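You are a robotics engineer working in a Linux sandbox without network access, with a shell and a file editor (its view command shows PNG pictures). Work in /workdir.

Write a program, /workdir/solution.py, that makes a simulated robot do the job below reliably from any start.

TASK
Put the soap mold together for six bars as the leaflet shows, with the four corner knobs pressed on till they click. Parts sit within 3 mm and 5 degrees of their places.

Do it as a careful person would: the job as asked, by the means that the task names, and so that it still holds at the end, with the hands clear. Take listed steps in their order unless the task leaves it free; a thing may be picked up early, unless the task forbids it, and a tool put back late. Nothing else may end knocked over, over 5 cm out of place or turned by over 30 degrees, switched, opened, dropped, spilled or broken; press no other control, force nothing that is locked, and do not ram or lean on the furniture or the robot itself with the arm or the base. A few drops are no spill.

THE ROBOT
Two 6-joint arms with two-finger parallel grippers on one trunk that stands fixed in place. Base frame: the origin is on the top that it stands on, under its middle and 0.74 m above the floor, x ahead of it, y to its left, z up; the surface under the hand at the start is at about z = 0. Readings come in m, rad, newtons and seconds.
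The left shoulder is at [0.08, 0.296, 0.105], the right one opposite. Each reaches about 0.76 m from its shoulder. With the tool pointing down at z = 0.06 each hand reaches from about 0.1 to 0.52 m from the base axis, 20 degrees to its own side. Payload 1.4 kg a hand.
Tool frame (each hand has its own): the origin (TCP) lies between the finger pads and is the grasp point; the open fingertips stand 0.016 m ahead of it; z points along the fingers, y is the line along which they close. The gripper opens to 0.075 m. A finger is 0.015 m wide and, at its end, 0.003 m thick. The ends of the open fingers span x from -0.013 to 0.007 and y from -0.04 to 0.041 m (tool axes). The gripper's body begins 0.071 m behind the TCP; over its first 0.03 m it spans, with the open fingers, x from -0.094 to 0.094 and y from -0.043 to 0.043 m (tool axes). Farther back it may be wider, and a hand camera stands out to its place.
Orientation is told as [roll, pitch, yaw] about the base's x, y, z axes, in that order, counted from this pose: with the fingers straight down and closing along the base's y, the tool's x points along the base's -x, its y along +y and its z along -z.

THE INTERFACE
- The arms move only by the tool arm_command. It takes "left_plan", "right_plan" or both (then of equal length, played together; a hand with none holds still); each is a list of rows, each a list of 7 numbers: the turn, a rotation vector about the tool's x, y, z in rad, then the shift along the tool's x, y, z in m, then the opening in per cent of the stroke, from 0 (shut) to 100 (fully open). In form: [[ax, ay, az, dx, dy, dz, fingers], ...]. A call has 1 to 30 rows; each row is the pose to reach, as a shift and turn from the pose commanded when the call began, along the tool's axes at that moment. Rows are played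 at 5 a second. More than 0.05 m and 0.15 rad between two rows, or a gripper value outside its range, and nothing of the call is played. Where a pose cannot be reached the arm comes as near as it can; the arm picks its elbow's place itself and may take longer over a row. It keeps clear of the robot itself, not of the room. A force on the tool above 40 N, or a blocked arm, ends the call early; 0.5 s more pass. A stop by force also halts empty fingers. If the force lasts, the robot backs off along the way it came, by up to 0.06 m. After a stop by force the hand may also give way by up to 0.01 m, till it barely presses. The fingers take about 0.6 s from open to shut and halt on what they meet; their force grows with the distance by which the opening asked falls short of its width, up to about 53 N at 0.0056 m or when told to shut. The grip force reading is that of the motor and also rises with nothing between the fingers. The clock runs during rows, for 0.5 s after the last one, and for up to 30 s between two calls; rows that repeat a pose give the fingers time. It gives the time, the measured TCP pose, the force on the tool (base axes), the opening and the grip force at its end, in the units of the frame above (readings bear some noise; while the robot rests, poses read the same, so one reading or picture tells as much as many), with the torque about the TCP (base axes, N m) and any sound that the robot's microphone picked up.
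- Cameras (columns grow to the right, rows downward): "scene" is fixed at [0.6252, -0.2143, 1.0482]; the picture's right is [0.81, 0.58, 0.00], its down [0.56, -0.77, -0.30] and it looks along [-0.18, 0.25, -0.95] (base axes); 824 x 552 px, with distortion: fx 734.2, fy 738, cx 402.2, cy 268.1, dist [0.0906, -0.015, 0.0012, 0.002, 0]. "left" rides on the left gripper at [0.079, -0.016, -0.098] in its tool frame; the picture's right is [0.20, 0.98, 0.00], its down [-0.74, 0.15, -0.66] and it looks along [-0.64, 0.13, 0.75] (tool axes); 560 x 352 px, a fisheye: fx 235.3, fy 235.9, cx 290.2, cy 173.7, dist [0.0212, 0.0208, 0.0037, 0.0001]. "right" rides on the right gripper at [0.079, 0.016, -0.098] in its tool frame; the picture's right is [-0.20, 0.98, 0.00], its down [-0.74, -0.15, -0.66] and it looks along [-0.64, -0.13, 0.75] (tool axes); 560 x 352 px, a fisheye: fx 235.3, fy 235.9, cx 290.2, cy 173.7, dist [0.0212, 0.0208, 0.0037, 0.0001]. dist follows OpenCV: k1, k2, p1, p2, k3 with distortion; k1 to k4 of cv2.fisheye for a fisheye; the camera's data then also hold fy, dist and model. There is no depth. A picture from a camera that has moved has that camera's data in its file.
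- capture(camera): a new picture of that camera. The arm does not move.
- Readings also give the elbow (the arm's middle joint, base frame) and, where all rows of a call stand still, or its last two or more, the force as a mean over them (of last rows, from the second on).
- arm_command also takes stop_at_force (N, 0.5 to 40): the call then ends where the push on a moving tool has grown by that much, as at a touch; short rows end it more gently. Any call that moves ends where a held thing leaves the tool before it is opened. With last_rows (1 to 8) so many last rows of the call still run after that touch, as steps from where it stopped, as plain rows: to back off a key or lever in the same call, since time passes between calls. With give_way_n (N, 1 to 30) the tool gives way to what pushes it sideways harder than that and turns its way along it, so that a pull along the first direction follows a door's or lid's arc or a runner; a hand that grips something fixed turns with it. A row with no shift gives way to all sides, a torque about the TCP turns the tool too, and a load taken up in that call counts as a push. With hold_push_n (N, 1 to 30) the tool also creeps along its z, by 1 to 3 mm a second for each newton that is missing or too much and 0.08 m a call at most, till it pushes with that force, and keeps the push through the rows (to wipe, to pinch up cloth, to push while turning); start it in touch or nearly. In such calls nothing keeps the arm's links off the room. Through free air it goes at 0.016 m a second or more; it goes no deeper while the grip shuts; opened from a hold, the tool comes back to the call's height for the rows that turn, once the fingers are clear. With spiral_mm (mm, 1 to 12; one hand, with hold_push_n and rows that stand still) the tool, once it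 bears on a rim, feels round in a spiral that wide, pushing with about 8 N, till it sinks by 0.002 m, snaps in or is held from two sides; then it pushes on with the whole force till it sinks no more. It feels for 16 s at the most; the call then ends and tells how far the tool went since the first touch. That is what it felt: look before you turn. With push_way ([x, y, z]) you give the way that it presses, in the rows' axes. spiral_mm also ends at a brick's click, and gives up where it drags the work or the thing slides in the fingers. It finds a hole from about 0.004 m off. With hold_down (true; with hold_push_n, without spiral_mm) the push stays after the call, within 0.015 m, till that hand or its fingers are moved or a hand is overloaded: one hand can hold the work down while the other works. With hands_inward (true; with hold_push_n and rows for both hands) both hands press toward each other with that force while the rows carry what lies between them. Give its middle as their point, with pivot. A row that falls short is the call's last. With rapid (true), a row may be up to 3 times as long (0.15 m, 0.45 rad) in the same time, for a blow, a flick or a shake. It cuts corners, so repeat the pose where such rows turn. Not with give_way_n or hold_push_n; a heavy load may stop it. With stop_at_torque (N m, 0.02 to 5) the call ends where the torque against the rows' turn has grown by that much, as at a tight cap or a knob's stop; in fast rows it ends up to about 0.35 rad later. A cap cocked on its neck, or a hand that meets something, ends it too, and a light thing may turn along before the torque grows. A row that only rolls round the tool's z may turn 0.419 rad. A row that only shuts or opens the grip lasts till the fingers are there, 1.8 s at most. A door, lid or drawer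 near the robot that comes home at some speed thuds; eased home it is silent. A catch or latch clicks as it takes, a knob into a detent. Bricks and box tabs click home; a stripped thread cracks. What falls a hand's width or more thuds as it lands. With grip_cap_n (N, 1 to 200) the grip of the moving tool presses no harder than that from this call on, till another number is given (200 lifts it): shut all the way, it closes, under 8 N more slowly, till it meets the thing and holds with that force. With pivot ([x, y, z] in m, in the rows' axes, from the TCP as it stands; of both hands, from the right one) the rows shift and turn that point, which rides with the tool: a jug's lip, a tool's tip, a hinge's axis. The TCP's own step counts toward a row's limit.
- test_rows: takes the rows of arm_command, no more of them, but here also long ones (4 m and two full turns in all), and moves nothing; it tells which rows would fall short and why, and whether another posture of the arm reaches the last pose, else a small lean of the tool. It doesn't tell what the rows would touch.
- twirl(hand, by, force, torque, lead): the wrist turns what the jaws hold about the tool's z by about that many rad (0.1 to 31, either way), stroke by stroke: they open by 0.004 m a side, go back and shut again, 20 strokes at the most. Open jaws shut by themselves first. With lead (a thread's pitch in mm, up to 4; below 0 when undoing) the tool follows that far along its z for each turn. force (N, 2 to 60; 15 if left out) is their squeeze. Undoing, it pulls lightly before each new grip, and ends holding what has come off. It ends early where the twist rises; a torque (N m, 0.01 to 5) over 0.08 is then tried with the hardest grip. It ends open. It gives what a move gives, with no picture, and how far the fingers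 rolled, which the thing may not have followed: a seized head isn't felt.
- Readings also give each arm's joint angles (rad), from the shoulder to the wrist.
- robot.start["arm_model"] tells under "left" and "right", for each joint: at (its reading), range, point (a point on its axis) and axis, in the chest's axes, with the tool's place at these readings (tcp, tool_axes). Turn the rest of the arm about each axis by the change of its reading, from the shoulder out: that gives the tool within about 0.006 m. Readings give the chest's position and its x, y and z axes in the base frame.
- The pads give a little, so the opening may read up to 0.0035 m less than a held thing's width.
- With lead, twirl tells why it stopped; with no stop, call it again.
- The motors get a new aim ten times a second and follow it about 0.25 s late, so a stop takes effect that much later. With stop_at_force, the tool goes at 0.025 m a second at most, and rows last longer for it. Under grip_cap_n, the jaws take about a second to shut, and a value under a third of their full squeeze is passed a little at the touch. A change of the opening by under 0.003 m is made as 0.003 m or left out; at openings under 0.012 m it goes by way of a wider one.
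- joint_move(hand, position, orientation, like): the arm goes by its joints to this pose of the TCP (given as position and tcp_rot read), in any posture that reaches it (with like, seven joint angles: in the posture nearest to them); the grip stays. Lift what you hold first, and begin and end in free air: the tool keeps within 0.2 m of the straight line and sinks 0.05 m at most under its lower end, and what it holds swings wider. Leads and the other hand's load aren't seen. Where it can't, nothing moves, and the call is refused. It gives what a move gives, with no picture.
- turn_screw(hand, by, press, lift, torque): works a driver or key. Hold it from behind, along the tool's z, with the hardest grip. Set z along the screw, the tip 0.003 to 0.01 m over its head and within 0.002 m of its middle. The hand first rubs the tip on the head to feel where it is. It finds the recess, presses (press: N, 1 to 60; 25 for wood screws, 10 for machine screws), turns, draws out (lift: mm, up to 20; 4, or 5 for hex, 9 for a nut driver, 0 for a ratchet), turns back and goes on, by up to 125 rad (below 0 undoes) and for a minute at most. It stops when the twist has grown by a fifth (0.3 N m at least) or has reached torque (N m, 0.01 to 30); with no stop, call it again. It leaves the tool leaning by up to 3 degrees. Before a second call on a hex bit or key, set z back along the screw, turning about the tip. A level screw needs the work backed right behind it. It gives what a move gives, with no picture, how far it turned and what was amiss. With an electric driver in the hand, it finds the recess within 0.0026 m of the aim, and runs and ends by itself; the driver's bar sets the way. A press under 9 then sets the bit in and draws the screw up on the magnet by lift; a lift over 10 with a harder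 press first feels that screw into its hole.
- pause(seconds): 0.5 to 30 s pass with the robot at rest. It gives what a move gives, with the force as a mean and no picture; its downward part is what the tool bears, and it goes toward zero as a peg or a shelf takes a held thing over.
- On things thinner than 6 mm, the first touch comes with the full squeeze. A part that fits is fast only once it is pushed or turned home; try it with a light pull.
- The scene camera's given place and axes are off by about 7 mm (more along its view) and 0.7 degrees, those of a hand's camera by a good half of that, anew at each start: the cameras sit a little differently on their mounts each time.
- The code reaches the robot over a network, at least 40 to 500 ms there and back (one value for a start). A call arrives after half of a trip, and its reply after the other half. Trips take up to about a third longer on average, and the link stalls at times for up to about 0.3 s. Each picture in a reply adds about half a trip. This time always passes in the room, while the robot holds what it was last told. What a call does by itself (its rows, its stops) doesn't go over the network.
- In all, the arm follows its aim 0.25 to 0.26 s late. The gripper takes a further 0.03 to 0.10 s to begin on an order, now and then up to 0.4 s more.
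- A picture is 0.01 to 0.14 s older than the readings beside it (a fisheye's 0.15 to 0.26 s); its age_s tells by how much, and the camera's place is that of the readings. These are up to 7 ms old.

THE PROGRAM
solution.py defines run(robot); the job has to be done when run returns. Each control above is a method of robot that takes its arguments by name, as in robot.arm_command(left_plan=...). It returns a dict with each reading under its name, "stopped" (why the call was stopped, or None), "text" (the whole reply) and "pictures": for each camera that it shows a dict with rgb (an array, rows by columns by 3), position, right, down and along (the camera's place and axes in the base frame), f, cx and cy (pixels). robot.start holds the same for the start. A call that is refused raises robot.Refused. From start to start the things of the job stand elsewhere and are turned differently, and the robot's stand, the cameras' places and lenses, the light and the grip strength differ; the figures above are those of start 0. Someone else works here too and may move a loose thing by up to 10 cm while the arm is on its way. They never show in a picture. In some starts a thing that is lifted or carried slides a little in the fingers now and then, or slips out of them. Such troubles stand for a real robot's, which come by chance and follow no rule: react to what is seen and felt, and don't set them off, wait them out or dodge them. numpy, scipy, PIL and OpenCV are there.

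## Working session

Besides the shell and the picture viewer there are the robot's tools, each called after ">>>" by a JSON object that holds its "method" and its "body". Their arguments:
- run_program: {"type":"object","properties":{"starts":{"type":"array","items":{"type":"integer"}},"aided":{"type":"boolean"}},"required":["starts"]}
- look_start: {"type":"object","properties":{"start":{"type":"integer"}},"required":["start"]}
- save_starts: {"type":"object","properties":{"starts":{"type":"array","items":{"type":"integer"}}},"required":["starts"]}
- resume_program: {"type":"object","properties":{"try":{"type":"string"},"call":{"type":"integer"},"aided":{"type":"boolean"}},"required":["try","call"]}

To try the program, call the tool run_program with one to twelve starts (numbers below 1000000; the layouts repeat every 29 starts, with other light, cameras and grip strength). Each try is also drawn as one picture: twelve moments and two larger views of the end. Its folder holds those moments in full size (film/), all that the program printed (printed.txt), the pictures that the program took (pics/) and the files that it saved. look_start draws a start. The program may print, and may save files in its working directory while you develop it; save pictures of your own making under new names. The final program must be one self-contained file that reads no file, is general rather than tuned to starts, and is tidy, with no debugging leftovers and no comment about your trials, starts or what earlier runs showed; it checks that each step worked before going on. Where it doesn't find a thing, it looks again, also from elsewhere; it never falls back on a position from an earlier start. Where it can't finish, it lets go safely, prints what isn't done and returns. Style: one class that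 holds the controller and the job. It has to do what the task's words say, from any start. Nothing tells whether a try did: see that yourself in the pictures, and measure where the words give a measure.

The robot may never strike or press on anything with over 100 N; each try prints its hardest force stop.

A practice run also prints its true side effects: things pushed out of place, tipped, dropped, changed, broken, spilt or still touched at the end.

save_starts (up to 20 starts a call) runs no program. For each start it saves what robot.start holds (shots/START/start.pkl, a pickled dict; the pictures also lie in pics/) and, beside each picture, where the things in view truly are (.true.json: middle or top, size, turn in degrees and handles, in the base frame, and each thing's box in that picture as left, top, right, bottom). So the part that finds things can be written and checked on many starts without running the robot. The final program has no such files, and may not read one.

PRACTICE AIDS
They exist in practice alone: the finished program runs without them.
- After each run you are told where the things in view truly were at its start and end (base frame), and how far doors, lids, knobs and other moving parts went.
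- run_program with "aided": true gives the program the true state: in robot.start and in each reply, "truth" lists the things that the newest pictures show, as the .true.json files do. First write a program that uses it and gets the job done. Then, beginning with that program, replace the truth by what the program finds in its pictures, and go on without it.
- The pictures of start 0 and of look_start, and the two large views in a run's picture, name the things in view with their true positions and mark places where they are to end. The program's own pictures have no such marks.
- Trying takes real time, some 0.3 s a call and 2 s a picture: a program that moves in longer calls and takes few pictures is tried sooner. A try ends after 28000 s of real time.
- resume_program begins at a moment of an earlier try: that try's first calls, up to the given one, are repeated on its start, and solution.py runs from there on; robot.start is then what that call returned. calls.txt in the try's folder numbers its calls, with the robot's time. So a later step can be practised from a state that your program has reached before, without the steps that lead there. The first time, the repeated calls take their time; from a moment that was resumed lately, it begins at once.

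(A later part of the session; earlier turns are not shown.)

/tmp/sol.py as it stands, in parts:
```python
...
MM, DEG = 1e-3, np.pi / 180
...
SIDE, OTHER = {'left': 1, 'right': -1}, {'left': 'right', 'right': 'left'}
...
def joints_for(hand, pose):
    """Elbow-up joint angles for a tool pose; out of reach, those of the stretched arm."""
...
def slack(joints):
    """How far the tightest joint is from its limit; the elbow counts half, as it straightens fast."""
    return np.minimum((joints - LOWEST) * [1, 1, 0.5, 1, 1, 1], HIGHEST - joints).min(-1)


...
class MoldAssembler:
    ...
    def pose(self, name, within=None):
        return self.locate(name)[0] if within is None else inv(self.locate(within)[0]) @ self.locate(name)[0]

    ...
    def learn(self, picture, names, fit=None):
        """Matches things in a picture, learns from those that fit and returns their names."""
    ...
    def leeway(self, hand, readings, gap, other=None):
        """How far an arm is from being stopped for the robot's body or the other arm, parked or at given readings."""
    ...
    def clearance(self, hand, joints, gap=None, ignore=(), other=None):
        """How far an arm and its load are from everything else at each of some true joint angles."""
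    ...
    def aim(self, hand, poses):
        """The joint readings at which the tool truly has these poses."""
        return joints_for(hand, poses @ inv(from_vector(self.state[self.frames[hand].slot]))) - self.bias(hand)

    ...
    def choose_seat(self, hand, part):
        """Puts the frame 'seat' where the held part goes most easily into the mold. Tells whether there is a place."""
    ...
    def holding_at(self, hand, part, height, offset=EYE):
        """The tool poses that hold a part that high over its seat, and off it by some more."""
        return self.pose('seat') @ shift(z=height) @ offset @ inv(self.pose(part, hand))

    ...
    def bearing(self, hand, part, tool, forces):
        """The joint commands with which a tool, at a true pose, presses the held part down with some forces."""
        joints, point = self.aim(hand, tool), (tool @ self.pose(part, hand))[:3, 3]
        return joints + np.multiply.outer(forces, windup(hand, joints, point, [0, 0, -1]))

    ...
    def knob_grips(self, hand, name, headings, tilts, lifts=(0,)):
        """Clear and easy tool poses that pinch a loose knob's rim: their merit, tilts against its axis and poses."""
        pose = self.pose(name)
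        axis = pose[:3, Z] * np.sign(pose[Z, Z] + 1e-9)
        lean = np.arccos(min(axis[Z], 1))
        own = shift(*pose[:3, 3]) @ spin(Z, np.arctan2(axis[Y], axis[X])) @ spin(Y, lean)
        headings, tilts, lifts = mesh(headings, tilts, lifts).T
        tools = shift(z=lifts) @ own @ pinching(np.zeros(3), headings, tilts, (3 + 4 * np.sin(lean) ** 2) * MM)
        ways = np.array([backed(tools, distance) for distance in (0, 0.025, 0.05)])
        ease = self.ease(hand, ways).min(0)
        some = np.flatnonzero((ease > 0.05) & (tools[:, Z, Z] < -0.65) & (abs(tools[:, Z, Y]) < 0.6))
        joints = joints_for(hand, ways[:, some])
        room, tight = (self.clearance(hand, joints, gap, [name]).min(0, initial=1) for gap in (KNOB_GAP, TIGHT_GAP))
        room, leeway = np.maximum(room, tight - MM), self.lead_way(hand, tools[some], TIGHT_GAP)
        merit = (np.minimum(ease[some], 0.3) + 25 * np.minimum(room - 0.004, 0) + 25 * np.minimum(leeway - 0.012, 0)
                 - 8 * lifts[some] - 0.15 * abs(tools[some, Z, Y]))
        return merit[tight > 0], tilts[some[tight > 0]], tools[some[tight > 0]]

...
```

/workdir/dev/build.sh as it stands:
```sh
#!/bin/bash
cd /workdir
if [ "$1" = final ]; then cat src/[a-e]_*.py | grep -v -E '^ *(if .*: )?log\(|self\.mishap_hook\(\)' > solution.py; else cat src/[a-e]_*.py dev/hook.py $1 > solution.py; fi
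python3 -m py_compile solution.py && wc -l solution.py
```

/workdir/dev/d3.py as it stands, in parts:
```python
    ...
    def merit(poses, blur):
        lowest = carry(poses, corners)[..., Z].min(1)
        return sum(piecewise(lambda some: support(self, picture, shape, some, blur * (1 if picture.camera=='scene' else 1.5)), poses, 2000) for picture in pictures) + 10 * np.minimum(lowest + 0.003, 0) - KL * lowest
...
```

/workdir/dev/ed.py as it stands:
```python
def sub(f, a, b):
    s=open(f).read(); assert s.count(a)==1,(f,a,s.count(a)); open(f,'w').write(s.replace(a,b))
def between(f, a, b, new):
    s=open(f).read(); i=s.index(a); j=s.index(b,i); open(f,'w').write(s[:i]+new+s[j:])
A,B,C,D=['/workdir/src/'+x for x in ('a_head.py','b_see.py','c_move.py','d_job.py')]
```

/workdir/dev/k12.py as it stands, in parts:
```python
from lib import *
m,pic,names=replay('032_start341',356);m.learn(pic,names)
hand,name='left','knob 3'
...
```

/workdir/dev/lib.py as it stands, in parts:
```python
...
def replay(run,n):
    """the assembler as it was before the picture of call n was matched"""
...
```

```bash
cd /workdir/dev; export OMP_NUM_THREADS=1 OPENBLAS_NUM_THREADS=1
grep -n -B12 -A22 "^  #387 " ../runs/032_start331/log.txt | cut -c1-200
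sed -i 's/^hand=.left.$/m.learn(pic,names);print(m.pose(name));hand="left"/' k16.py; python3 k16.py
```

```text
337-  #378 t=666 scene: leaflet=0.95/155
338-   at base [ 0.439 -0.205] 119 | long board [0.783 0.09 ] 4 | short board [0.225 0.092] -1 knobs 1
339-> fit_knob #378 t=666 []
340-> inspect #378 t=666 ['knob 1']
341-  #381 t=677 right camera: short_board=0.67/374
342-     rests 0/8:29 88/15:5 88/15:4 88/15:3 88/15:6 88/15:7 88/15:1 0/18:4 88/25:-0 88/25:-4 88/25:-4 88/25:2 88/25:5 88/25:3 32/15:4
343-  #381 t=677 right camera: knob_1=0.92/102
344-     face 0.9 50.264183 [ 0.33 -0.76  0.56]
345-   knob plan knob 1 0 None [0.098 0.177 0.009] [-0.002  0.     1.   ]
346-  #385 t=693 left camera: knob_1=0.75/108 base=0.67/90 short_board=0.66/293
347-     face 0.95 42.584023 [-0.13 -0.07  0.99]
348-> reach_for #385 t=693 ['left', 'knob 1', 0.037, 0.05]
349:  #387 t=695 left camera: knob_1=0.77/113 base=0.65/72 short_board=0.68/230
350-  #389 t=697 left camera: knob_1=0.74/126
351-     reach miss [-0.2 -0.7  2.5]
352-> lay_down #395 t=705 ['left', 'knob 1']
353-> survey #400 t=716 []
354-  #402 t=722 scene: base=0.85/267 long_wall_0=0.92/95 long_wall_1=0.86/97 long_divider_2=0.94/113 short_wall_0=0.95/47 short_wall_1=0.85/56 cross_divider_2=0.92/76 cross_divider_3=0.86/76
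355-  #402 t=722 scene: long_board=0.80/389
356-  #402 t=722 scene: short_board=0.81/451
357-  #402 t=722 scene: leaflet=0.95/155
358-   at base [ 0.439 -0.206] 119 | long board [0.783 0.089] 4 | short board [0.226 0.092] -1 knobs 1
359-> fit_knob #402 t=722 []
360-> inspect #402 t=722 ['knob 1']
361-  #404 t=729 right camera: base=0.70/104 long_board=0.82/151 short_board=0.79/453
362-     rests 0/18:37 88/25:5 88/25:12 88/25:15 88/25:6 88/25:2 88/25:8
363-  #404 t=729 right camera: knob_1=0.92/130
364-     face 0.98 81.3419 [-0.42 -0.53  0.74]
365-   knob plan knob 1 0.22 right [0.222 0.058 0.019] [-0.001  0.     1.   ]
366-> reach_for #404 t=729 ['right', 'knob 1', 0.046, 0.05]
367-  #406 t=732 right camera: knob_1=0.91/129 long_board=0.86/190 short_board=0.76/420
368-  #408 t=734 right camera: knob_1=0.90/139
369-     reach miss [-0.3 -0.4 -0. ]
370-> put_on #412 t=741 ['right', 'knob 1']
371-  #414 t=747 right camera: base=0.82/91 long_wall_0=0.89/103 long_divider_2=0.99/36 short_wall_1=0.94/88 cross_divider_3=0.85/41
[[ 1.    -0.    -0.004  0.099]
 [-0.     1.    -0.001  0.177]
 [ 0.004  0.001  1.     0.008]
 [ 0.     0.     0.     1.   ]]
[[-0.528  0.197  0.826  0.25 ]
 [ 0.062  0.979 -0.195  0.254]
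 [-0.847 -0.052 -0.529  0.366]
 [ 0.     0.     0.     1.   ]]
left 315 -10 0.006 -0.3 room 10 -0.3 body 1 6.3 [0.084 0.173 0.023]
left 308 -10 0.006 -0.3 room 10 -0.3 body 1 4.1 [0.083 0.175 0.023]
left 322 -10 0.006 -0.3 room 10 -0.3 body 11 4.0 [0.111 0.201 0.024]
left 300 -10 0.006 -0.3 room 10 -0.3 body 1 1.9 [0.083 0.177 0.023]
left 330 -10 0.006 -0.3 room 10 -0.3 body 11 0.8 [0.108 0.203 0.024]
left 292 -10 0.006 -0.3 room 10 -0.3 body 1 -0.2 [0.082 0.179 0.023]
right 127 40 0.003 -5.2 room 1 -4.0 body 0 -5.2 [0.101 0.203 0.022]
right 120 40 0.003 -5.2 room 1 -4.0 body 10 -5.2 [0.069 0.18  0.021]
right 120 30 0.003 -5.6 room 1 -3.6 body 10 -5.6 [0.068 0.181 0.02 ]
right 127 40 0.006 -5.7 room 1 -1.0 body 0 -5.7 [0.101 0.203 0.025]
right 120 40 0.006 -5.7 room 1 -1.0 body 10 -5.7 [0.069 0.18  0.024]
right 322 -30 0.003 -5.8 room 10 -5.6 body 11 -5.8 [0.098 0.202 0.016]
```

```bash
cd /workdir/dev; export OMP_NUM_THREADS=1 OPENBLAS_NUM_THREADS=1
python3 - <<'EOF'
from ed import *
sub(D,"return merit[tight > 0], tilts[some[tight > 0]], tools[some[tight > 0]]","return merit[tight > -MM], tilts[some[tight > -MM]], tools[some[tight > -MM]]")
EOF
cat > k17.py <<'EOF'
from lib import *
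log=lambda *a:None
m,pic,names=replay('032_start341',356);m.learn(pic,names)
hand,name='left','knob 3'
m.setbacks=0;m.barred={h:[] for h in SIDE}
print(m.choose_seat(hand,name))
tool=m.holding_at(hand,name,0)
J=m.bearing(hand,name,tool,np.array([0,12,24,36]))
print(J[0],m.leeway(hand,J,0.029)*1e3,slack(J),m.clearance(hand,joints_for(hand,tool),0.029,[name]))
import re
for d in sorted(glob.glob('/workdir/runs/032*')):
    run=os.path.basename(d);L=open(d+'/log.txt').read()
    for g in re.finditer(r"> put_on #\d+ t=\d+ \['(\w+)', '(knob \d)'\]\n  #(\d+)",L):
        m,pic,names=replay(run,int(g.group(3)));hand,name=g.group(1),g.group(2)
        old=m.aim(hand,m.holding_at(hand,name,0));oldseat=m.pose('seat')[:3,3]
        lo=m.leeway(hand,m.bearing(hand,name,m.holding_at(hand,name,0),30),0.029)
        m.setbacks=0;m.barred={h:[] for h in SIDE}
        ok=m.choose_seat(hand,name);tool=m.holding_at(hand,name,0)
        J=m.bearing(hand,name,tool,np.array([0,30]))
        print(run,hand,name,ok,'q6',old[5].round(2),'->',J[0,5].round(2),'seat moved',norm(oldseat-m.pose('seat')[:3,3]).round(2),'lee',round(lo*1e3),round(m.leeway(hand,J[1],0.029)*1e3))
EOF
python3 k17.py > /tmp/k17.txt 2>&1 &
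python3 k11.py 20 > /tmp/k11_new.txt 2>&1; wait; cat /tmp/k17.txt;  grep NONE /tmp/k11_new.txt; tail -15 /tmp/k11_new.txt
```

```text
True
[-0.334 -0.478  2.295  1.046 -0.07  -0.462] [38.38  28.125 18.56   9.848] [0.484 0.46  0.436 0.412] 0.0037957958453893395
032_start322 right knob 1 True q6 -0.03 -> -0.03 seat moved 0.0 lee 67 67
032_start322 right knob 0 True q6 0.12 -> 0.12 seat moved 0.0 lee 154 154
032_start322 right knob 3 True q6 0.1 -> 0.1 seat moved 0.0 lee 156 156
032_start322 right knob 2 True q6 0.03 -> 0.03 seat moved 0.0 lee 160 160
032_start326 right knob 3 True q6 0.12 -> 0.12 seat moved 0.0 lee 155 155
032_start326 right knob 2 True q6 0.19 -> 0.19 seat moved 0.0 lee 157 157
032_start326 right knob 0 True q6 0.1 -> 0.1 seat moved 0.0 lee 160 160
032_start326 right knob 1 True q6 0.01 -> 0.01 seat moved 0.0 lee 160 160
032_start331 right knob 0 True q6 -0.04 -> -0.04 seat moved 0.0 lee 111 111
032_start331 right knob 3 True q6 -0.01 -> -0.01 seat moved 0.0 lee 154 154
032_start331 right knob 2 True q6 -0.03 -> -0.03 seat moved 0.0 lee 159 159
032_start331 right knob 1 True q6 0.1 -> 0.1 seat moved 0.0 lee 160 160
032_start332 right knob 3 True q6 -0.02 -> -0.02 seat moved 0.0 lee 68 68
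032_start332 right knob 0 True q6 -0.14 -> 0.12 seat moved 0.0 lee 155 155
032_start332 right knob 1 True q6 -0.15 -> -0.15 seat moved 0.0 lee 157 157
032_start332 right knob 2 True q6 0.02 -> 0.02 seat moved 0.0 lee 158 158
032_start336 right knob 1 True q6 0.1 -> 0.1 seat moved 0.0 lee 98 98
032_start336 right knob 0 True q6 0.15 -> 0.15 seat moved 0.0 lee 156 156
032_start336 right knob 2 True q6 0.14 -> 0.14 seat moved 0.0 lee 158 158
032_start336 right knob 3 True q6 0.03 -> 0.03 seat moved 0.0 lee 159 159
032_start337 right knob 0 True q6 0.04 -> 0.09 seat moved 0.18 lee 111 75
032_start337 right knob 2 True q6 0.08 -> 0.08 seat moved 0.0 lee 75 75
032_start337 right knob 1 True q6 0.06 -> 0.06 seat moved 0.0 lee 156 156
032_start337 right knob 3 True q6 -0.1 -> -0.1 seat moved 0.0 lee 159 159
032_start338 right knob 0 True q6 -0.11 -> 0.15 seat moved 0.0 lee 86 94
032_start338 right knob 1 True q6 -0.02 -> -0.02 seat moved 0.0 lee 156 156
032_start338 right knob 3 True q6 -0.01 -> -0.01 seat moved 0.0 lee 157 157
032_start338 right knob 2 True q6 -0.11 -> -0.11 seat moved 0.0 lee 159 159
032_start340 right knob 0 True q6 0.04 -> 0.04 seat moved 0.0 lee 138 138
032_start340 right knob 1 True q6 0.04 -> 0.04 seat moved 0.0 lee 143 143
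032_start340 right knob 2 True q6 0.09 -> 0.09 seat moved 0.0 lee 160 160
032_start340 right knob 3 True q6 -0.04 -> -0.04 seat moved 0.0 lee 159 159
032_start341 left knob 2 True q6 -0.03 -> -0.03 seat moved 0.0 lee 48 48
032_start341 left knob 0 True q6 -0.12 -> -0.12 seat moved 0.0 lee 123 123
032_start341 left knob 1 True q6 -0.14 -> -0.14 seat moved 0.0 lee 155 155
032_start341 left knob 3 True q6 0.06 -> -0.46 seat moved 0.0 lee -21 14
032_start342 right knob 1 True q6 -0.03 -> -0.03 seat moved 0.0 lee 80 80
032_start342 right knob 3 True q6 0.05 -> 0.05 seat moved 0.0 lee 85 85
032_start342 right knob 0 True q6 0.04 -> 0.04 seat moved 0.0 lee 157 157
032_start342 right knob 2 True q6 -0.03 -> -0.03 seat moved 0.0 lee 157 157
032_start343 right knob 0 True q6 -0.07 -> -0.07 seat moved 0.0 lee 38 38
032_start343 right knob 3 True q6 0.09 -> 0.09 seat moved 0.0 lee 137 137
032_start343 right knob 1 True q6 0.04 -> 0.04 seat moved 0.0 lee 155 155
032_start343 right knob 2 True q6 -0.02 -> -0.02 seat moved 0.0 lee 158 158
032_start344 left knob 0 True q6 0.13 -> 0.13 seat moved 0.0 lee 115 115
032_start344 left knob 1 True q6 -0.05 -> -0.05 seat moved 0.0 lee 27 27
032_start344 left knob 2 True q6 0.06 -> 0.06 seat moved 0.0 lee 153 153
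032_start344 left knob 3 True q6 0.02 -> 0.02 seat moved 0.0 lee 159 159
032_start322 471 [0.091 0.161 0.008] 1.0 relay left room [0.7, 0.7] lead 12 ease 0.57 tilt 0 depth 19.0
032_start326 294 [0.359 0.008 0.009] 1.0 direct right room [0.2, 3.3] lead 157 ease 0.58 tilt 15 depth 13.0
032_start326 403 [0.126 0.22  0.015] 0.84 relay right room [-0.2, 2.5] lead 4 ease 0.44 tilt 41 depth 11.8
032_start331 352 [0.119 0.088 0.019] 1.0 direct right room [2.1, 2.3] lead 12 ease 0.66 tilt 15 depth 13.0
032_start331 387 [0.099 0.177 0.008] 1.0 relay left room [-0.2, -0.2] lead 8 ease 0.42 tilt 10 depth 18.9
032_start332 315 [0.094 0.08  0.015] -0.07 relay right room [4.3, 5.5] lead 27 ease 0.76 tilt 28 depth 14.3
032_start332 338 [ 0.317 -0.061  0.009] 1.0 direct right room [-0.8, 3.7] lead 136 ease 0.79 tilt 15 depth 13.0
032_start332 472 [0.121 0.185 0.018] 1.0 direct right room [3.2, 3.2] lead 9 ease 0.51 tilt 35 depth 13.0
032_start336 324 [0.093 0.12  0.015] 0.81 relay right room [5.1, 3.8] lead 53 ease 0.36 tilt 14 depth 14.5
032_start336 432 [0.355 0.123 0.015] 0.09 relay right room [2.7, 4.4] lead 162 ease 0.32 tilt 27 depth 14.4
032_start337 365 [0.083 0.089 0.015] 0.86 relay left room [4.9, 4.2] lead 13 ease 0.51 tilt 14 depth 12.0
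032_start337 696 [ 0.22  -0.005  0.019] 1.0 direct right room [3.7, 3.7] lead 105 ease 0.81 tilt 15 depth 13.0
032_start338 447 [0.356 0.201 0.014] 0.9 relay left room [12.1, 11.4] lead 145 ease 0.66 tilt 16 depth 18.0
032_start340 377 [0.098 0.023 0.015] 0.88 relay left room [7.1, 8.4] lead 15 ease 0.4 tilt 24 depth 17.6
032_start344 341 [0.435 0.6   0.015] 0.87 relay left room [9.6, 9.7] lead 159 ease 0.47 tilt 20 depth 17.7
```

```bash
cd /workdir; dev/build.sh; cp -r src /tmp/src_033; cat dev/sumry.sh; df -h /workdir | tail -1; du -sh runs
```

```text
2289 solution.py
#!/bin/bash
# usage: sumry.sh RUN
for d in /workdir/runs/$1_*; do
  echo "== $(basename $d) $(tail -1 $d/printed.txt | cut -c1-150) | $(tail -1 $d/log.txt | cut -c1-60)"
  echo "   tows $(grep -c '^> tow_base' $d/log.txt) pulls $(grep -c '^> pull_board' $d/log.txt) pushes $(grep -c '^> push_board' $d/log.txt) lays $(grep -c '^> lay_down' $d/log.txt) sways $(grep -c 'down [1-4]' $d/log.txt) press $(grep pressed $d/log.txt | awk '{printf "%s%s ",$2,($3=="True"?"":"!")}') ends $(grep '^   end' $d/log.txt | sed 's/.* \(-\?[0-9.]*\) *\]/\1/' | tr '\n' ' ')"
  grep -n -E "!!|#[0-9]+ (arm|joint).*(stopped|reach|thud|left|slip)" $d/log.txt | cut -c1-190 | head -8
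done
/dev/vda        252G   13G   69G  16% /
11G	runs
```

>>> {"method": "run_program", "body": {"starts": [370,350,373,366,361,365,374,376,351,353,360,362]}}

```text
start 370: the program ran to its end; ended at 1161 s after 582 calls; force stops 0; side effects: none; picture: runs/033_start370/film.png
truly, at the start (base frame, m): soap mold base middle [0.331, 0.217, 0.042], turned 20.0 degrees; long mold wall middle [0.335, -0.107, 0.035], turned -90.0 degrees; short mold wall middle [0.438, 0.547, 0.035], turned 0.0 degrees; cross divider middle [0.438, 0.443, 0.045], turned 0.0 degrees; long mold wall middle [0.405, -0.107, 0.035], turned -90.0 degrees; short mold wall middle [0.438, 0.495, 0.035], turned 0.0 degrees; cross divider middle [0.438, 0.391, 0.045], turned 0.0 degrees; long divider middle [0.475, -0.106, 0.035], turned -90.0 degrees; corner knob middle [0.379, 0.585, 0.019], turned -70.0 degrees; corner knob middle [0.295, 0.614, 0.014], turned 176.0 degrees; corner knob middle [0.352, 0.506, 0.019], turned 71.0 degrees; corner knob middle [0.31, 0.367, 0.019], turned -13.0 degrees; teal washcloth middle [0.355, -0.28, 0.023], its own corners [[0.35, -0.289, 0.003], [0.463, -0.302, 0.005], [0.404, -0.333, 0.036], [0.226, -0.307, 0.003]], 26% lying open; parts board middle [0.4, -0.107, 0.012], turned -90.0 degrees; parts board middle [0.393, 0.475, 0.012], turned -90.0 degrees
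truly, at the end (base frame, m): soap mold base middle [0.331, 0.217, 0.042], turned 20.0 degrees; long mold wall middle [0.312, 0.271, 0.047], turned 20.0 degrees; short mold wall middle [0.246, 0.187, 0.047], turned -70.0 degrees; cross divider middle [0.304, 0.208, 0.057], turned -71.0 degrees; long mold wall middle [0.35, 0.164, 0.047], turned 20.0 degrees; short mold wall middle [0.417, 0.247, 0.047], turned -70.0 degrees; cross divider middle [0.359, 0.226, 0.057], turned -70.0 degrees; long divider middle [0.331, 0.217, 0.047], turned 19.0 degrees; corner knob middle [0.265, 0.134, 0.081], turned -155.0 degrees; corner knob middle [0.295, 0.614, 0.014], turned 176.0 degrees; corner knob middle [0.397, 0.3, 0.081], turned 37.0 degrees; corner knob middle [0.435, 0.195, 0.081], turned -44.0 degrees; teal washcloth middle [0.355, -0.28, 0.023], its own corners [[0.35, -0.289, 0.003], [0.463, -0.302, 0.005], [0.404, -0.333, 0.036], [0.226, -0.307, 0.003]], 26% lying open; parts board middle [0.399, -0.107, 0.012], turned -90.0 degrees; parts board middle [0.41, 0.472, 0.012], turned -86.0 degrees
Gave up, as no hand gets at the knob 3. Not done: a knob is not in place.

start 350: the program ran to its end; ended at 729 s after 385 calls; force stops 0; side effects: none; picture: runs/033_start350/film.png
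truly, at the start (base frame, m): soap mold base middle [0.32, 0.205, 0.042], turned -1.0 degrees; long mold wall middle [0.338, -0.102, 0.035], turned -91.0 degrees; short mold wall middle [0.438, 0.547, 0.035], turned 0.0 degrees; cross divider middle [0.438, 0.443, 0.045], turned 0.0 degrees; long mold wall middle [0.408, -0.103, 0.035], turned -91.0 degrees; short mold wall middle [0.438, 0.495, 0.035], turned 0.0 degrees; cross divider middle [0.438, 0.391, 0.045], turned 0.0 degrees; long divider middle [0.478, -0.105, 0.035], turned -91.0 degrees; corner knob middle [0.31, 0.58, 0.019], turned -180.0 degrees; corner knob middle [0.328, 0.495, 0.019], turned -90.0 degrees; corner knob middle [0.308, 0.372, 0.019], turned 5.0 degrees; corner knob middle [0.353, 0.352, 0.015], turned 112.0 degrees; teal washcloth middle [0.355, -0.28, 0.023], its own corners [[0.35, -0.289, 0.003], [0.463, -0.302, 0.005], [0.404, -0.333, 0.036], [0.226, -0.307, 0.003]], 26% lying open; parts board middle [0.403, -0.103, 0.012], turned -91.0 degrees; parts board middle [0.393, 0.475, 0.012], turned -90.0 degrees
truly, at the end (base frame, m): soap mold base middle [0.32, 0.205, 0.042], turned -1.0 degrees; long mold wall middle [0.319, 0.149, 0.047], turned -1.0 degrees; short mold wall middle [0.41, 0.204, 0.047], turned -91.0 degrees; cross divider middle [0.349, 0.205, 0.057], turned -91.0 degrees; long mold wall middle [0.321, 0.261, 0.047], turned -1.0 degrees; short mold wall middle [0.23, 0.207, 0.047], turned -91.0 degrees; cross divider middle [0.292, 0.206, 0.057], turned -91.0 degrees; long divider middle [0.32, 0.205, 0.047], turned -1.0 degrees; corner knob middle [0.408, 0.147, 0.081], turned 105.0 degrees; corner knob middle [0.229, 0.151, 0.081], turned -170.0 degrees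; corner knob middle [0.411, 0.259, 0.081], turned -12.0 degrees; corner knob middle [0.231, 0.263, 0.081], turned 157.0 degrees; teal washcloth middle [0.355, -0.28, 0.023], its own corners [[0.35, -0.289, 0.003], [0.463, -0.302, 0.005], [0.404, -0.333, 0.036], [0.226, -0.307, 0.003]], 26% lying open; parts board middle [0.393, 0.475, 0.012], turned -90.0 degrees; parts board middle [0.403, -0.103, 0.012], turned -91.0 degrees
The mold is put together.

start 373: the program ran to its end; ended at 716 s after 410 calls; force stops 0; side effects: none; picture: runs/033_start373/film.png
truly, at the start (base frame, m): soap mold base middle [0.423, 0.22, 0.042], turned -92.0 degrees; long mold wall middle [0.332, -0.087, 0.035], turned -87.0 degrees; short mold wall middle [0.438, 0.547, 0.035], turned 0.0 degrees; cross divider middle [0.438, 0.443, 0.045], turned 0.0 degrees; long mold wall middle [0.402, -0.084, 0.035], turned -87.0 degrees; short mold wall middle [0.438, 0.495, 0.035], turned 0.0 degrees; cross divider middle [0.438, 0.391, 0.045], turned 0.0 degrees; long divider middle [0.472, -0.081, 0.035], turned -87.0 degrees; corner knob middle [0.437, 0.598, 0.015], turned -63.0 degrees; corner knob middle [0.337, 0.535, 0.019], turned -29.0 degrees; corner knob middle [0.328, 0.443, 0.019], turned -90.0 degrees; corner knob middle [0.328, 0.391, 0.019], turned -90.0 degrees; teal washcloth middle [0.355, -0.28, 0.023], its own corners [[0.35, -0.289, 0.003], [0.463, -0.302, 0.005], [0.404, -0.333, 0.036], [0.226, -0.307, 0.003]], 26% lying open; parts board middle [0.397, -0.084, 0.012], turned -87.0 degrees; parts board middle [0.393, 0.475, 0.012], turned -90.0 degrees
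truly, at the end (base frame, m): soap mold base middle [0.395, 0.196, 0.042], turned -93.0 degrees; long mold wall middle [0.451, 0.194, 0.047], turned -93.0 degrees; short mold wall middle [0.391, 0.106, 0.047], turned -3.0 degrees; cross divider middle [0.394, 0.167, 0.057], turned -2.0 degrees; long mold wall middle [0.339, 0.198, 0.047], turned -92.0 degrees; short mold wall middle [0.399, 0.286, 0.047], turned -2.0 degrees; cross divider middle [0.395, 0.225, 0.057], turned -2.0 degrees; long divider middle [0.395, 0.196, 0.047], turned -92.0 degrees; corner knob middle [0.446, 0.104, 0.081], turned -178.0 degrees; corner knob middle [0.455, 0.284, 0.081], turned -79.0 degrees; corner knob middle [0.343, 0.289, 0.081], turned -116.0 degrees; corner knob middle [0.335, 0.109, 0.081], turned -134.0 degrees; teal washcloth middle [0.354, -0.28, 0.022], its own corners [[0.35, -0.289, 0.003], [0.463, -0.302, 0.005], [0.398, -0.334, 0.033], [0.226, -0.307, 0.003]], 27% lying open; parts board middle [0.393, 0.473, 0.012], turned -90.0 degrees; parts board middle [0.395, -0.084, 0.012], turned -88.0 degrees
The mold is put together.

start 366: the program ran to its end; ended at 606 s after 264 calls; force stops 0; side effects: none; picture: runs/033_start366/film.png
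truly, at the start (base frame, m): soap mold base middle [0.505, 0.035, 0.042], turned -111.0 degrees; long mold wall middle [0.786, 0.028, 0.035], turned -2.0 degrees; short mold wall middle [0.153, 0.138, 0.035], turned 90.0 degrees; cross divider middle [0.257, 0.138, 0.045], turned 90.0 degrees; long mold wall middle [0.788, 0.098, 0.035], turned -2.0 degrees; short mold wall middle [0.205, 0.138, 0.035], turned 90.0 degrees; cross divider middle [0.309, 0.138, 0.045], turned 90.0 degrees; long divider middle [0.79, 0.168, 0.035], turned -2.0 degrees; corner knob middle [0.101, 0.082, 0.015], turned 26.0 degrees; corner knob middle [0.202, 0.058, 0.019], turned -100.0 degrees; corner knob middle [0.171, 0.221, 0.015], turned -104.0 degrees; corner knob middle [0.257, 0.037, 0.019], turned -171.0 degrees; soap mold leaflet middle [0.584, 0.343, 0.133], turned 1.0 degrees; parts board middle [0.225, 0.093, 0.012], turned 0.0 degrees; parts board middle [0.788, 0.093, 0.012], turned -2.0 degrees
truly, at the end (base frame, m): soap mold base middle [0.323, -0.16, 0.042], turned -108.0 degrees; long mold wall middle [0.786, 0.028, 0.035], turned -2.0 degrees; short mold wall middle [0.134, 0.161, 0.035], turned 84.0 degrees; cross divider middle [0.238, 0.152, 0.045], turned 84.0 degrees; long mold wall middle [0.788, 0.098, 0.035], turned -2.0 degrees; short mold wall middle [0.186, 0.157, 0.035], turned 84.0 degrees; cross divider middle [0.29, 0.15, 0.045], turned 84.0 degrees; long divider middle [0.79, 0.168, 0.035], turned -2.0 degrees; corner knob middle [0.07, 0.097, 0.013], turned 18.0 degrees; corner knob middle [0.182, 0.077, 0.019], turned -105.0 degrees; corner knob middle [0.167, 0.243, 0.014], turned 174.0 degrees; corner knob middle [0.235, 0.053, 0.019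], turned -175.0 degrees; parts board middle [0.201, 0.11, 0.012], turned -6.0 degrees; soap mold leaflet middle [0.584, 0.343, 0.133], turned 1.0 degrees
Gave up, as nothing brings the job on. Not done: a long wall is not in place, a long wall is not in place, a short wall is not in place, a short wall is not in place, a long divider is not in place, a cross divider is not in place, a cross divider is not in place, a knob is not in place, a knob is not in place, a knob is not in place, a knob is not in place.

start 361: the program ran to its end; ended at 942 s after 500 calls; force stops 0; side effects: none; picture: runs/033_start361/film.png
truly, at the start (base frame, m): soap mold base middle [0.48, 0.008, 0.042], turned -106.0 degrees; long mold wall middle [0.758, 0.029, 0.035], turned 9.0 degrees; short mold wall middle [0.153, 0.138, 0.035], turned 90.0 degrees; cross divider middle [0.257, 0.138, 0.045], turned 90.0 degrees; long mold wall middle [0.747, 0.098, 0.035], turned 9.0 degrees; short mold wall middle [0.205, 0.138, 0.035], turned 90.0 degrees; cross divider middle [0.309, 0.138, 0.045], turned 90.0 degrees; long divider middle [0.736, 0.167, 0.035], turned 9.0 degrees; corner knob middle [0.117, 0.181, 0.019], turned -150.0 degrees; corner knob middle [0.249, 0.036, 0.019], turned 72.0 degrees; corner knob middle [0.09, 0.079, 0.014], turned -87.0 degrees; corner knob middle [0.348, -0.007, 0.015], turned 71.0 degrees; soap mold leaflet middle [0.5, 0.343, 0.133], turned 0.0 degrees; parts board middle [0.225, 0.093, 0.012], turned 0.0 degrees; parts board middle [0.748, 0.093, 0.012], turned 9.0 degrees
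truly, at the end (base frame, m): soap mold base middle [0.447, -0.146, 0.042], turned -57.0 degrees; long mold wall middle [0.495, -0.116, 0.047], turned -57.0 degrees; short mold wall middle [0.398, -0.07, 0.047], turned 33.0 degrees; cross divider middle [0.432, -0.121, 0.057], turned 32.0 degrees; long mold wall middle [0.4, -0.176, 0.047], turned -57.0 degrees; short mold wall middle [0.496, -0.221, 0.047], turned 33.0 degrees; cross divider middle [0.463, -0.17, 0.057], turned 33.0 degrees; long divider middle [0.447, -0.146, 0.047], turned -57.0 degrees; corner knob middle [0.445, -0.04, 0.081], turned 107.0 degrees; corner knob middle [0.448, -0.252, 0.081], turned 12.0 degrees; corner knob middle [0.542, -0.191, 0.081], turned 169.0 degrees; corner knob middle [0.351, -0.1, 0.081], turned -10.0 degrees; soap mold leaflet middle [0.5, 0.343, 0.133], turned 0.0 degrees; parts board middle [0.224, 0.093, 0.012], turned 0.0 degrees
The mold is put together.

start 365: the program ran to its end; ended at 822 s after 452 calls; force stops 0; side effects: none; picture: runs/033_start365/film.png
truly, at the start (base frame, m): soap mold base middle [0.503, 0.065, 0.042], turned 90.0 degrees; long mold wall middle [0.743, 0.039, 0.035], turned -2.0 degrees; short mold wall middle [0.152, 0.113, 0.035], turned 95.0 degrees; cross divider middle [0.255, 0.123, 0.045], turned 95.0 degrees; long mold wall middle [0.745, 0.109, 0.035], turned -2.0 degrees; short mold wall middle [0.203, 0.118, 0.035], turned 95.0 degrees; cross divider middle [0.307, 0.128, 0.045], turned 95.0 degrees; long divider middle [0.748, 0.179, 0.035], turned -2.0 degrees; corner knob middle [0.1, 0.117, 0.015], turned 163.0 degrees; corner knob middle [0.128, 0.003, 0.019], turned -27.0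 degrees; corner knob middle [0.321, 0.02, 0.019], turned -88.0 degrees; corner knob middle [0.361, 0.12, 0.014], turned 107.0 degrees; soap mold leaflet middle [0.497, 0.347, 0.133], turned 0.0 degrees; parts board middle [0.227, 0.075, 0.012], turned 5.0 degrees; parts board middle [0.745, 0.104, 0.012], turned -2.0 degrees
truly, at the end (base frame, m): soap mold base middle [0.443, -0.167, 0.042], turned 114.0 degrees; long mold wall middle [0.494, -0.144, 0.047], turned -66.0 degrees; short mold wall middle [0.406, -0.084, 0.047], turned 24.0 degrees; cross divider middle [0.431, -0.14, 0.057], turned 24.0 degrees; long mold wall middle [0.391, -0.189, 0.047], turned -66.0 degrees; short mold wall middle [0.479, -0.25, 0.047], turned 24.0 degrees; cross divider middle [0.455, -0.193, 0.057], turned 24.0 degrees; long divider middle [0.443, -0.166, 0.047], turned -66.0 degrees; corner knob middle [0.457, -0.062, 0.081], turned 12.0 degrees; corner knob middle [0.355, -0.108, 0.081], turned -71.0 degrees; corner knob middle [0.428, -0.272, 0.081], turned -131.0 degrees; corner knob middle [0.53, -0.227, 0.081], turned 70.0 degrees; soap mold leaflet middle [0.497, 0.347, 0.133], turned 0.0 degrees; parts board middle [0.224, 0.073, 0.012], turned 2.0 degrees
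The mold is put together.

start 374: the program ran to its end; ended at 876 s after 466 calls; force stops 0; side effects: none; picture: runs/033_start374/film.png
truly, at the start (base frame, m): soap mold base middle [0.501, 0.08, 0.042], turned -17.0 degrees; long mold wall middle [0.779, 0.04, 0.035], turned -3.0 degrees; short mold wall middle [0.153, 0.138, 0.035], turned 90.0 degrees; cross divider middle [0.257, 0.138, 0.045], turned 90.0 degrees; long mold wall middle [0.783, 0.11, 0.035], turned -3.0 degrees; short mold wall middle [0.205, 0.138, 0.035], turned 90.0 degrees; cross divider middle [0.309, 0.138, 0.045], turned 90.0 degrees; long divider middle [0.787, 0.18, 0.035], turned -3.0 degrees; corner knob middle [0.101, 0.125, 0.015], turned 1.0 degrees; corner knob middle [0.205, 0.028, 0.019], turned 0.0 degrees; corner knob middle [0.257, 0.028, 0.019], turned 0.0 degrees; corner knob middle [0.361, 0.092, 0.014], turned -83.0 degrees; soap mold leaflet middle [0.525, 0.348, 0.133], turned -1.0 degrees; parts board middle [0.225, 0.093, 0.012], turned 0.0 degrees; parts board middle [0.782, 0.105, 0.012], turned -3.0 degrees
truly, at the end (base frame, m): soap mold base middle [0.463, -0.143, 0.042], turned -39.0 degrees; long mold wall middle [0.426, -0.186, 0.047], turned -39.0 degrees; short mold wall middle [0.392, -0.086, 0.047], turned 51.0 degrees; cross divider middle [0.44, -0.124, 0.057], turned 51.0 degrees; long mold wall middle [0.498, -0.098, 0.047], turned -39.0 degrees; short mold wall middle [0.532, -0.2, 0.047], turned 51.0 degrees; cross divider middle [0.485, -0.161, 0.057], turned 51.0 degrees; long divider middle [0.462, -0.142, 0.047], turned -39.0 degrees; corner knob middle [0.568, -0.156, 0.081], turned 7.0 degrees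; corner knob middle [0.358, -0.129, 0.081], turned -41.0 degrees; corner knob middle [0.497, -0.243, 0.081], turned -53.0 degrees; corner knob middle [0.428, -0.042, 0.081], turned -78.0 degrees; parts board middle [0.225, 0.093, 0.012], turned 0.0 degrees; soap mold leaflet middle [0.525, 0.348, 0.133], turned -1.0 degrees
The mold is put together.

start 376: the program ran to its end; ended at 878 s after 483 calls; force stops 0; side effects: none; picture: runs/033_start376/film.png
truly, at the start (base frame, m): soap mold base middle [0.515, 0.019, 0.042], turned 105.0 degrees; long mold wall middle [0.789, 0.024, 0.035], turned 12.0 degrees; short mold wall middle [0.16, 0.139, 0.035], turned 89.0 degrees; cross divider middle [0.263, 0.137, 0.045], turned 89.0 degrees; long mold wall middle [0.774, 0.092, 0.035], turned 12.0 degrees; short mold wall middle [0.212, 0.138, 0.035], turned 89.0 degrees; cross divider middle [0.315, 0.136, 0.045], turned 89.0 degrees; long divider middle [0.76, 0.161, 0.035], turned 12.0 degrees; corner knob middle [0.336, -0.008, 0.019], turned 155.0 degrees; corner knob middle [0.209, 0.028, 0.019], turned -1.0 degrees; corner knob middle [0.354, 0.127, 0.015], turned 24.0 degrees; corner knob middle [0.16, 0.222, 0.015], turned -95.0 degrees; soap mold leaflet middle [0.495, 0.343, 0.133], turned 0.0 degrees; parts board middle [0.231, 0.093, 0.012], turned -1.0 degrees; parts board middle [0.776, 0.088, 0.012], turned 12.0 degrees
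truly, at the end (base frame, m): soap mold base middle [0.376, -0.172, 0.042], turned 144.0 degrees; long mold wall middle [0.343, -0.218, 0.047], turned -36.0 degrees; short mold wall middle [0.302, -0.119, 0.047], turned 54.0 degrees; cross divider middle [0.352, -0.155, 0.057], turned 54.0 degrees; long mold wall middle [0.409, -0.126, 0.047], turned -36.0 degrees; short mold wall middle [0.449, -0.225, 0.047], turned 54.0 degrees; cross divider middle [0.399, -0.189, 0.057], turned 54.0 degrees; long divider middle [0.376, -0.172, 0.047], turned -36.0 degrees; corner knob middle [0.27, -0.164, 0.081], turned 147.0 degrees; corner knob middle [0.336, -0.074, 0.081], turned -27.0 degrees; corner knob middle [0.416, -0.27, 0.081], turned -47.0 degrees; corner knob middle [0.482, -0.18, 0.081], turned 107.0 degrees; soap mold leaflet middle [0.495, 0.343, 0.133], turned 0.0 degrees; parts board middle [0.231, 0.093, 0.012], turned -1.0 degrees
The mold is put together.

start 351: the program ran to its end; ended at 963 s after 480 calls; force stops 0; side effects: none; picture: runs/033_start351/film.png
truly, at the start (base frame, m): soap mold base middle [0.486, 0.03, 0.042], turned -173.0 degrees; long mold wall middle [0.78, 0.02, 0.035], turned 12.0 degrees; short mold wall middle [0.153, 0.138, 0.035], turned 90.0 degrees; cross divider middle [0.257, 0.138, 0.045], turned 90.0 degrees; long mold wall middle [0.765, 0.088, 0.035], turned 12.0 degrees; short mold wall middle [0.205, 0.138, 0.035], turned 90.0 degrees; cross divider middle [0.309, 0.138, 0.045], turned 90.0 degrees; long divider middle [0.751, 0.157, 0.035], turned 12.0 degrees; corner knob middle [0.094, 0.158, 0.009], turned 162.0 degrees; corner knob middle [0.101, 0.077, 0.014], turned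 -115.0 degrees; corner knob middle [0.122, 0.009, 0.019], turned -9.0 degrees; corner knob middle [0.309, 0.028, 0.019], turned 0.0 degrees; soap mold leaflet middle [0.521, 0.348, 0.133], turned 0.0 degrees; parts board middle [0.225, 0.093, 0.012], turned 0.0 degrees; parts board middle [0.766, 0.084, 0.012], turned 12.0 degrees
truly, at the end (base frame, m): soap mold base middle [0.429, -0.178, 0.042], turned 150.0 degrees; long mold wall middle [0.402, -0.227, 0.047], turned -30.0 degrees; short mold wall middle [0.35, -0.134, 0.047], turned 61.0 degrees; cross divider middle [0.404, -0.165, 0.057], turned 61.0 degrees; long mold wall middle [0.458, -0.129, 0.047], turned -30.0 degrees; short mold wall middle [0.508, -0.223, 0.047], turned 61.0 degrees; cross divider middle [0.455, -0.194, 0.057], turned 60.0 degrees; long divider middle [0.429, -0.179, 0.047], turned -29.0 degrees; corner knob middle [0.535, -0.174, 0.081], turned 108.0 degrees; corner knob middle [0.379, -0.085, 0.081], turned -112.0 degrees; corner knob middle [0.324, -0.182, 0.081], turned -51.0 degrees; corner knob middle [0.48, -0.271, 0.081], turned -54.0 degrees; parts board middle [0.225, 0.093, 0.012], turned 0.0 degrees; soap mold leaflet middle [0.521, 0.348, 0.133], turned 0.0 degrees
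The mold is put together.

start 353: the program ran to its end; ended at 831 s after 446 calls; force stops 0; side effects: none; picture: runs/033_start353/film.png
truly, at the start (base frame, m): soap mold base middle [0.5, 0.048, 0.042], turned -160.0 degrees; long mold wall middle [0.766, 0.026, 0.035], turned 2.0 degrees; short mold wall middle [0.128, 0.111, 0.035], turned 100.0 degrees; cross divider middle [0.23, 0.13, 0.045], turned 100.0 degrees; long mold wall middle [0.763, 0.096, 0.035], turned 2.0 degrees; short mold wall middle [0.179, 0.12, 0.035], turned 100.0 degrees; cross divider middle [0.281, 0.139, 0.045], turned 100.0 degrees; long divider middle [0.761, 0.166, 0.035], turned 2.0 degrees; corner knob middle [0.16, 0.035, 0.019], turned -56.0 degrees; corner knob middle [0.237, 0.033, 0.019], turned 63.0 degrees; corner knob middle [0.104, 0.048, 0.019], turned -55.0 degrees; corner knob middle [0.301, 0.031, 0.019], turned 10.0 degrees; soap mold leaflet middle [0.444, 0.351, 0.133], turned 0.0 degrees; parts board middle [0.207, 0.08, 0.012], turned 10.0 degrees; parts board middle [0.764, 0.091, 0.012], turned 2.0 degrees
truly, at the end (base frame, m): soap mold base middle [0.432, -0.127, 0.042], turned 158.0 degrees; long mold wall middle [0.411, -0.178, 0.047], turned -22.0 degrees; short mold wall middle [0.348, -0.092, 0.047], turned 68.0 degrees; cross divider middle [0.405, -0.115, 0.057], turned 68.0 degrees; long mold wall middle [0.453, -0.074, 0.047], turned -22.0 degrees; short mold wall middle [0.516, -0.16, 0.047], turned 68.0 degrees; cross divider middle [0.458, -0.137, 0.057], turned 68.0 degrees; long divider middle [0.432, -0.126, 0.047], turned -22.0 degrees; corner knob middle [0.327, -0.145, 0.081], turned -96.0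 degrees; corner knob middle [0.494, -0.212, 0.081], turned 4.0 degrees; corner knob middle [0.369, -0.041, 0.081], turned -101.0 degrees; corner knob middle [0.536, -0.108, 0.081], turned -28.0 degrees; soap mold leaflet middle [0.444, 0.351, 0.133], turned 0.0 degrees; parts board middle [0.207, 0.08, 0.012], turned 10.0 degrees
The mold is put together.

start 360: the program ran to its end; ended at 1018 s after 516 calls; force stops 0; side effects: none; picture: runs/033_start360/film.png
truly, at the start (base frame, m): soap mold base middle [0.485, -0.003, 0.042], turned 120.0 degrees; long mold wall middle [0.785, 0.03, 0.035], turned 3.0 degrees; short mold wall middle [0.153, 0.138, 0.035], turned 90.0 degrees; cross divider middle [0.257, 0.138, 0.045], turned 90.0 degrees; long mold wall middle [0.781, 0.1, 0.035], turned 3.0 degrees; short mold wall middle [0.205, 0.138, 0.035], turned 90.0 degrees; cross divider middle [0.309, 0.138, 0.045], turned 90.0 degrees; long divider middle [0.777, 0.17, 0.035], turned 3.0 degrees; corner knob middle [0.118, 0.088, 0.019], turned 108.0 degrees; corner knob middle [0.205, 0.058, 0.019], turned -160.0 degrees; corner knob middle [0.095, 0.176, 0.009], turned 26.0 degrees; corner knob middle [0.309, 0.028, 0.019], turned 0.0 degrees; soap mold leaflet middle [0.502, 0.343, 0.133], turned -3.0 degrees; parts board middle [0.225, 0.093, 0.012], turned 0.0 degrees; parts board middle [0.781, 0.095, 0.012], turned 3.0 degrees
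truly, at the end (base frame, m): soap mold base middle [0.424, -0.177, 0.042], turned 155.0 degrees; long mold wall middle [0.4, -0.229, 0.047], turned -25.0 degrees; short mold wall middle [0.342, -0.14, 0.047], turned 65.0 degrees; cross divider middle [0.397, -0.166, 0.057], turned 65.0 degrees; long mold wall middle [0.447, -0.126, 0.047], turned -25.0 degrees; short mold wall middle [0.505, -0.215, 0.047], turned 65.0 degrees; cross divider middle [0.45, -0.19, 0.057], turned 65.0 degrees; long divider middle [0.423, -0.177, 0.047], turned -25.0 degrees; corner knob middle [0.482, -0.266, 0.081], turned -31.0 degrees; corner knob middle [0.365, -0.089, 0.081], turned 159.0 degrees; corner knob middle [0.529, -0.164, 0.081], turned 91.0 degrees; corner knob middle [0.319, -0.191, 0.081], turned -37.0 degrees; soap mold leaflet middle [0.502, 0.343, 0.133], turned -3.0 degrees; parts board middle [0.224, 0.093, 0.012], turned 0.0 degrees
The mold is put together.

start 362: the program ran to its end; ended at 887 s after 483 calls; force stops 0; side effects: none; picture: runs/033_start362/film.png
truly, at the start (base frame, m): soap mold base middle [0.516, 0.002, 0.042], turned 92.0 degrees; long mold wall middle [0.735, 0.038, 0.035], turned -3.0 degrees; short mold wall middle [0.153, 0.138, 0.035], turned 90.0 degrees; cross divider middle [0.257, 0.138, 0.045], turned 90.0 degrees; long mold wall middle [0.739, 0.108, 0.035], turned -3.0 degrees; short mold wall middle [0.205, 0.138, 0.035], turned 90.0 degrees; cross divider middle [0.309, 0.138, 0.045], turned 90.0 degrees; long divider middle [0.743, 0.177, 0.035], turned -3.0 degrees; corner knob middle [0.142, 0.055, 0.019], turned 89.0 degrees; corner knob middle [0.101, -0.001, 0.015], turned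 -45.0 degrees; corner knob middle [0.208, 0.031, 0.019], turned 1.0 degrees; corner knob middle [0.349, 0.052, 0.015], turned 85.0 degrees; soap mold leaflet middle [0.479, 0.348, 0.133], turned 0.0 degrees; parts board middle [0.225, 0.093, 0.012], turned 0.0 degrees; parts board middle [0.739, 0.103, 0.012], turned -3.0 degrees
truly, at the end (base frame, m): soap mold base middle [0.458, -0.167, 0.042], turned 143.0 degrees; long mold wall middle [0.424, -0.212, 0.047], turned -37.0 degrees; short mold wall middle [0.386, -0.112, 0.047], turned 53.0 degrees; cross divider middle [0.435, -0.149, 0.057], turned 53.0 degrees; long mold wall middle [0.492, -0.122, 0.047], turned -37.0 degrees; short mold wall middle [0.53, -0.221, 0.047], turned 53.0 degrees; cross divider middle [0.481, -0.184, 0.057], turned 53.0 degrees; long divider middle [0.458, -0.167, 0.047], turned -37.0 degrees; corner knob middle [0.352, -0.158, 0.081], turned 33.0 degrees; corner knob middle [0.564, -0.177, 0.081], turned 78.0 degrees; corner knob middle [0.42, -0.068, 0.081], turned -36.0 degrees; corner knob middle [0.496, -0.266, 0.081], turned 39.0 degrees; soap mold leaflet middle [0.479, 0.348, 0.133], turned 0.0 degrees; parts board middle [0.223, 0.093, 0.012], turned -1.0 degrees
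The mold is put together.
```

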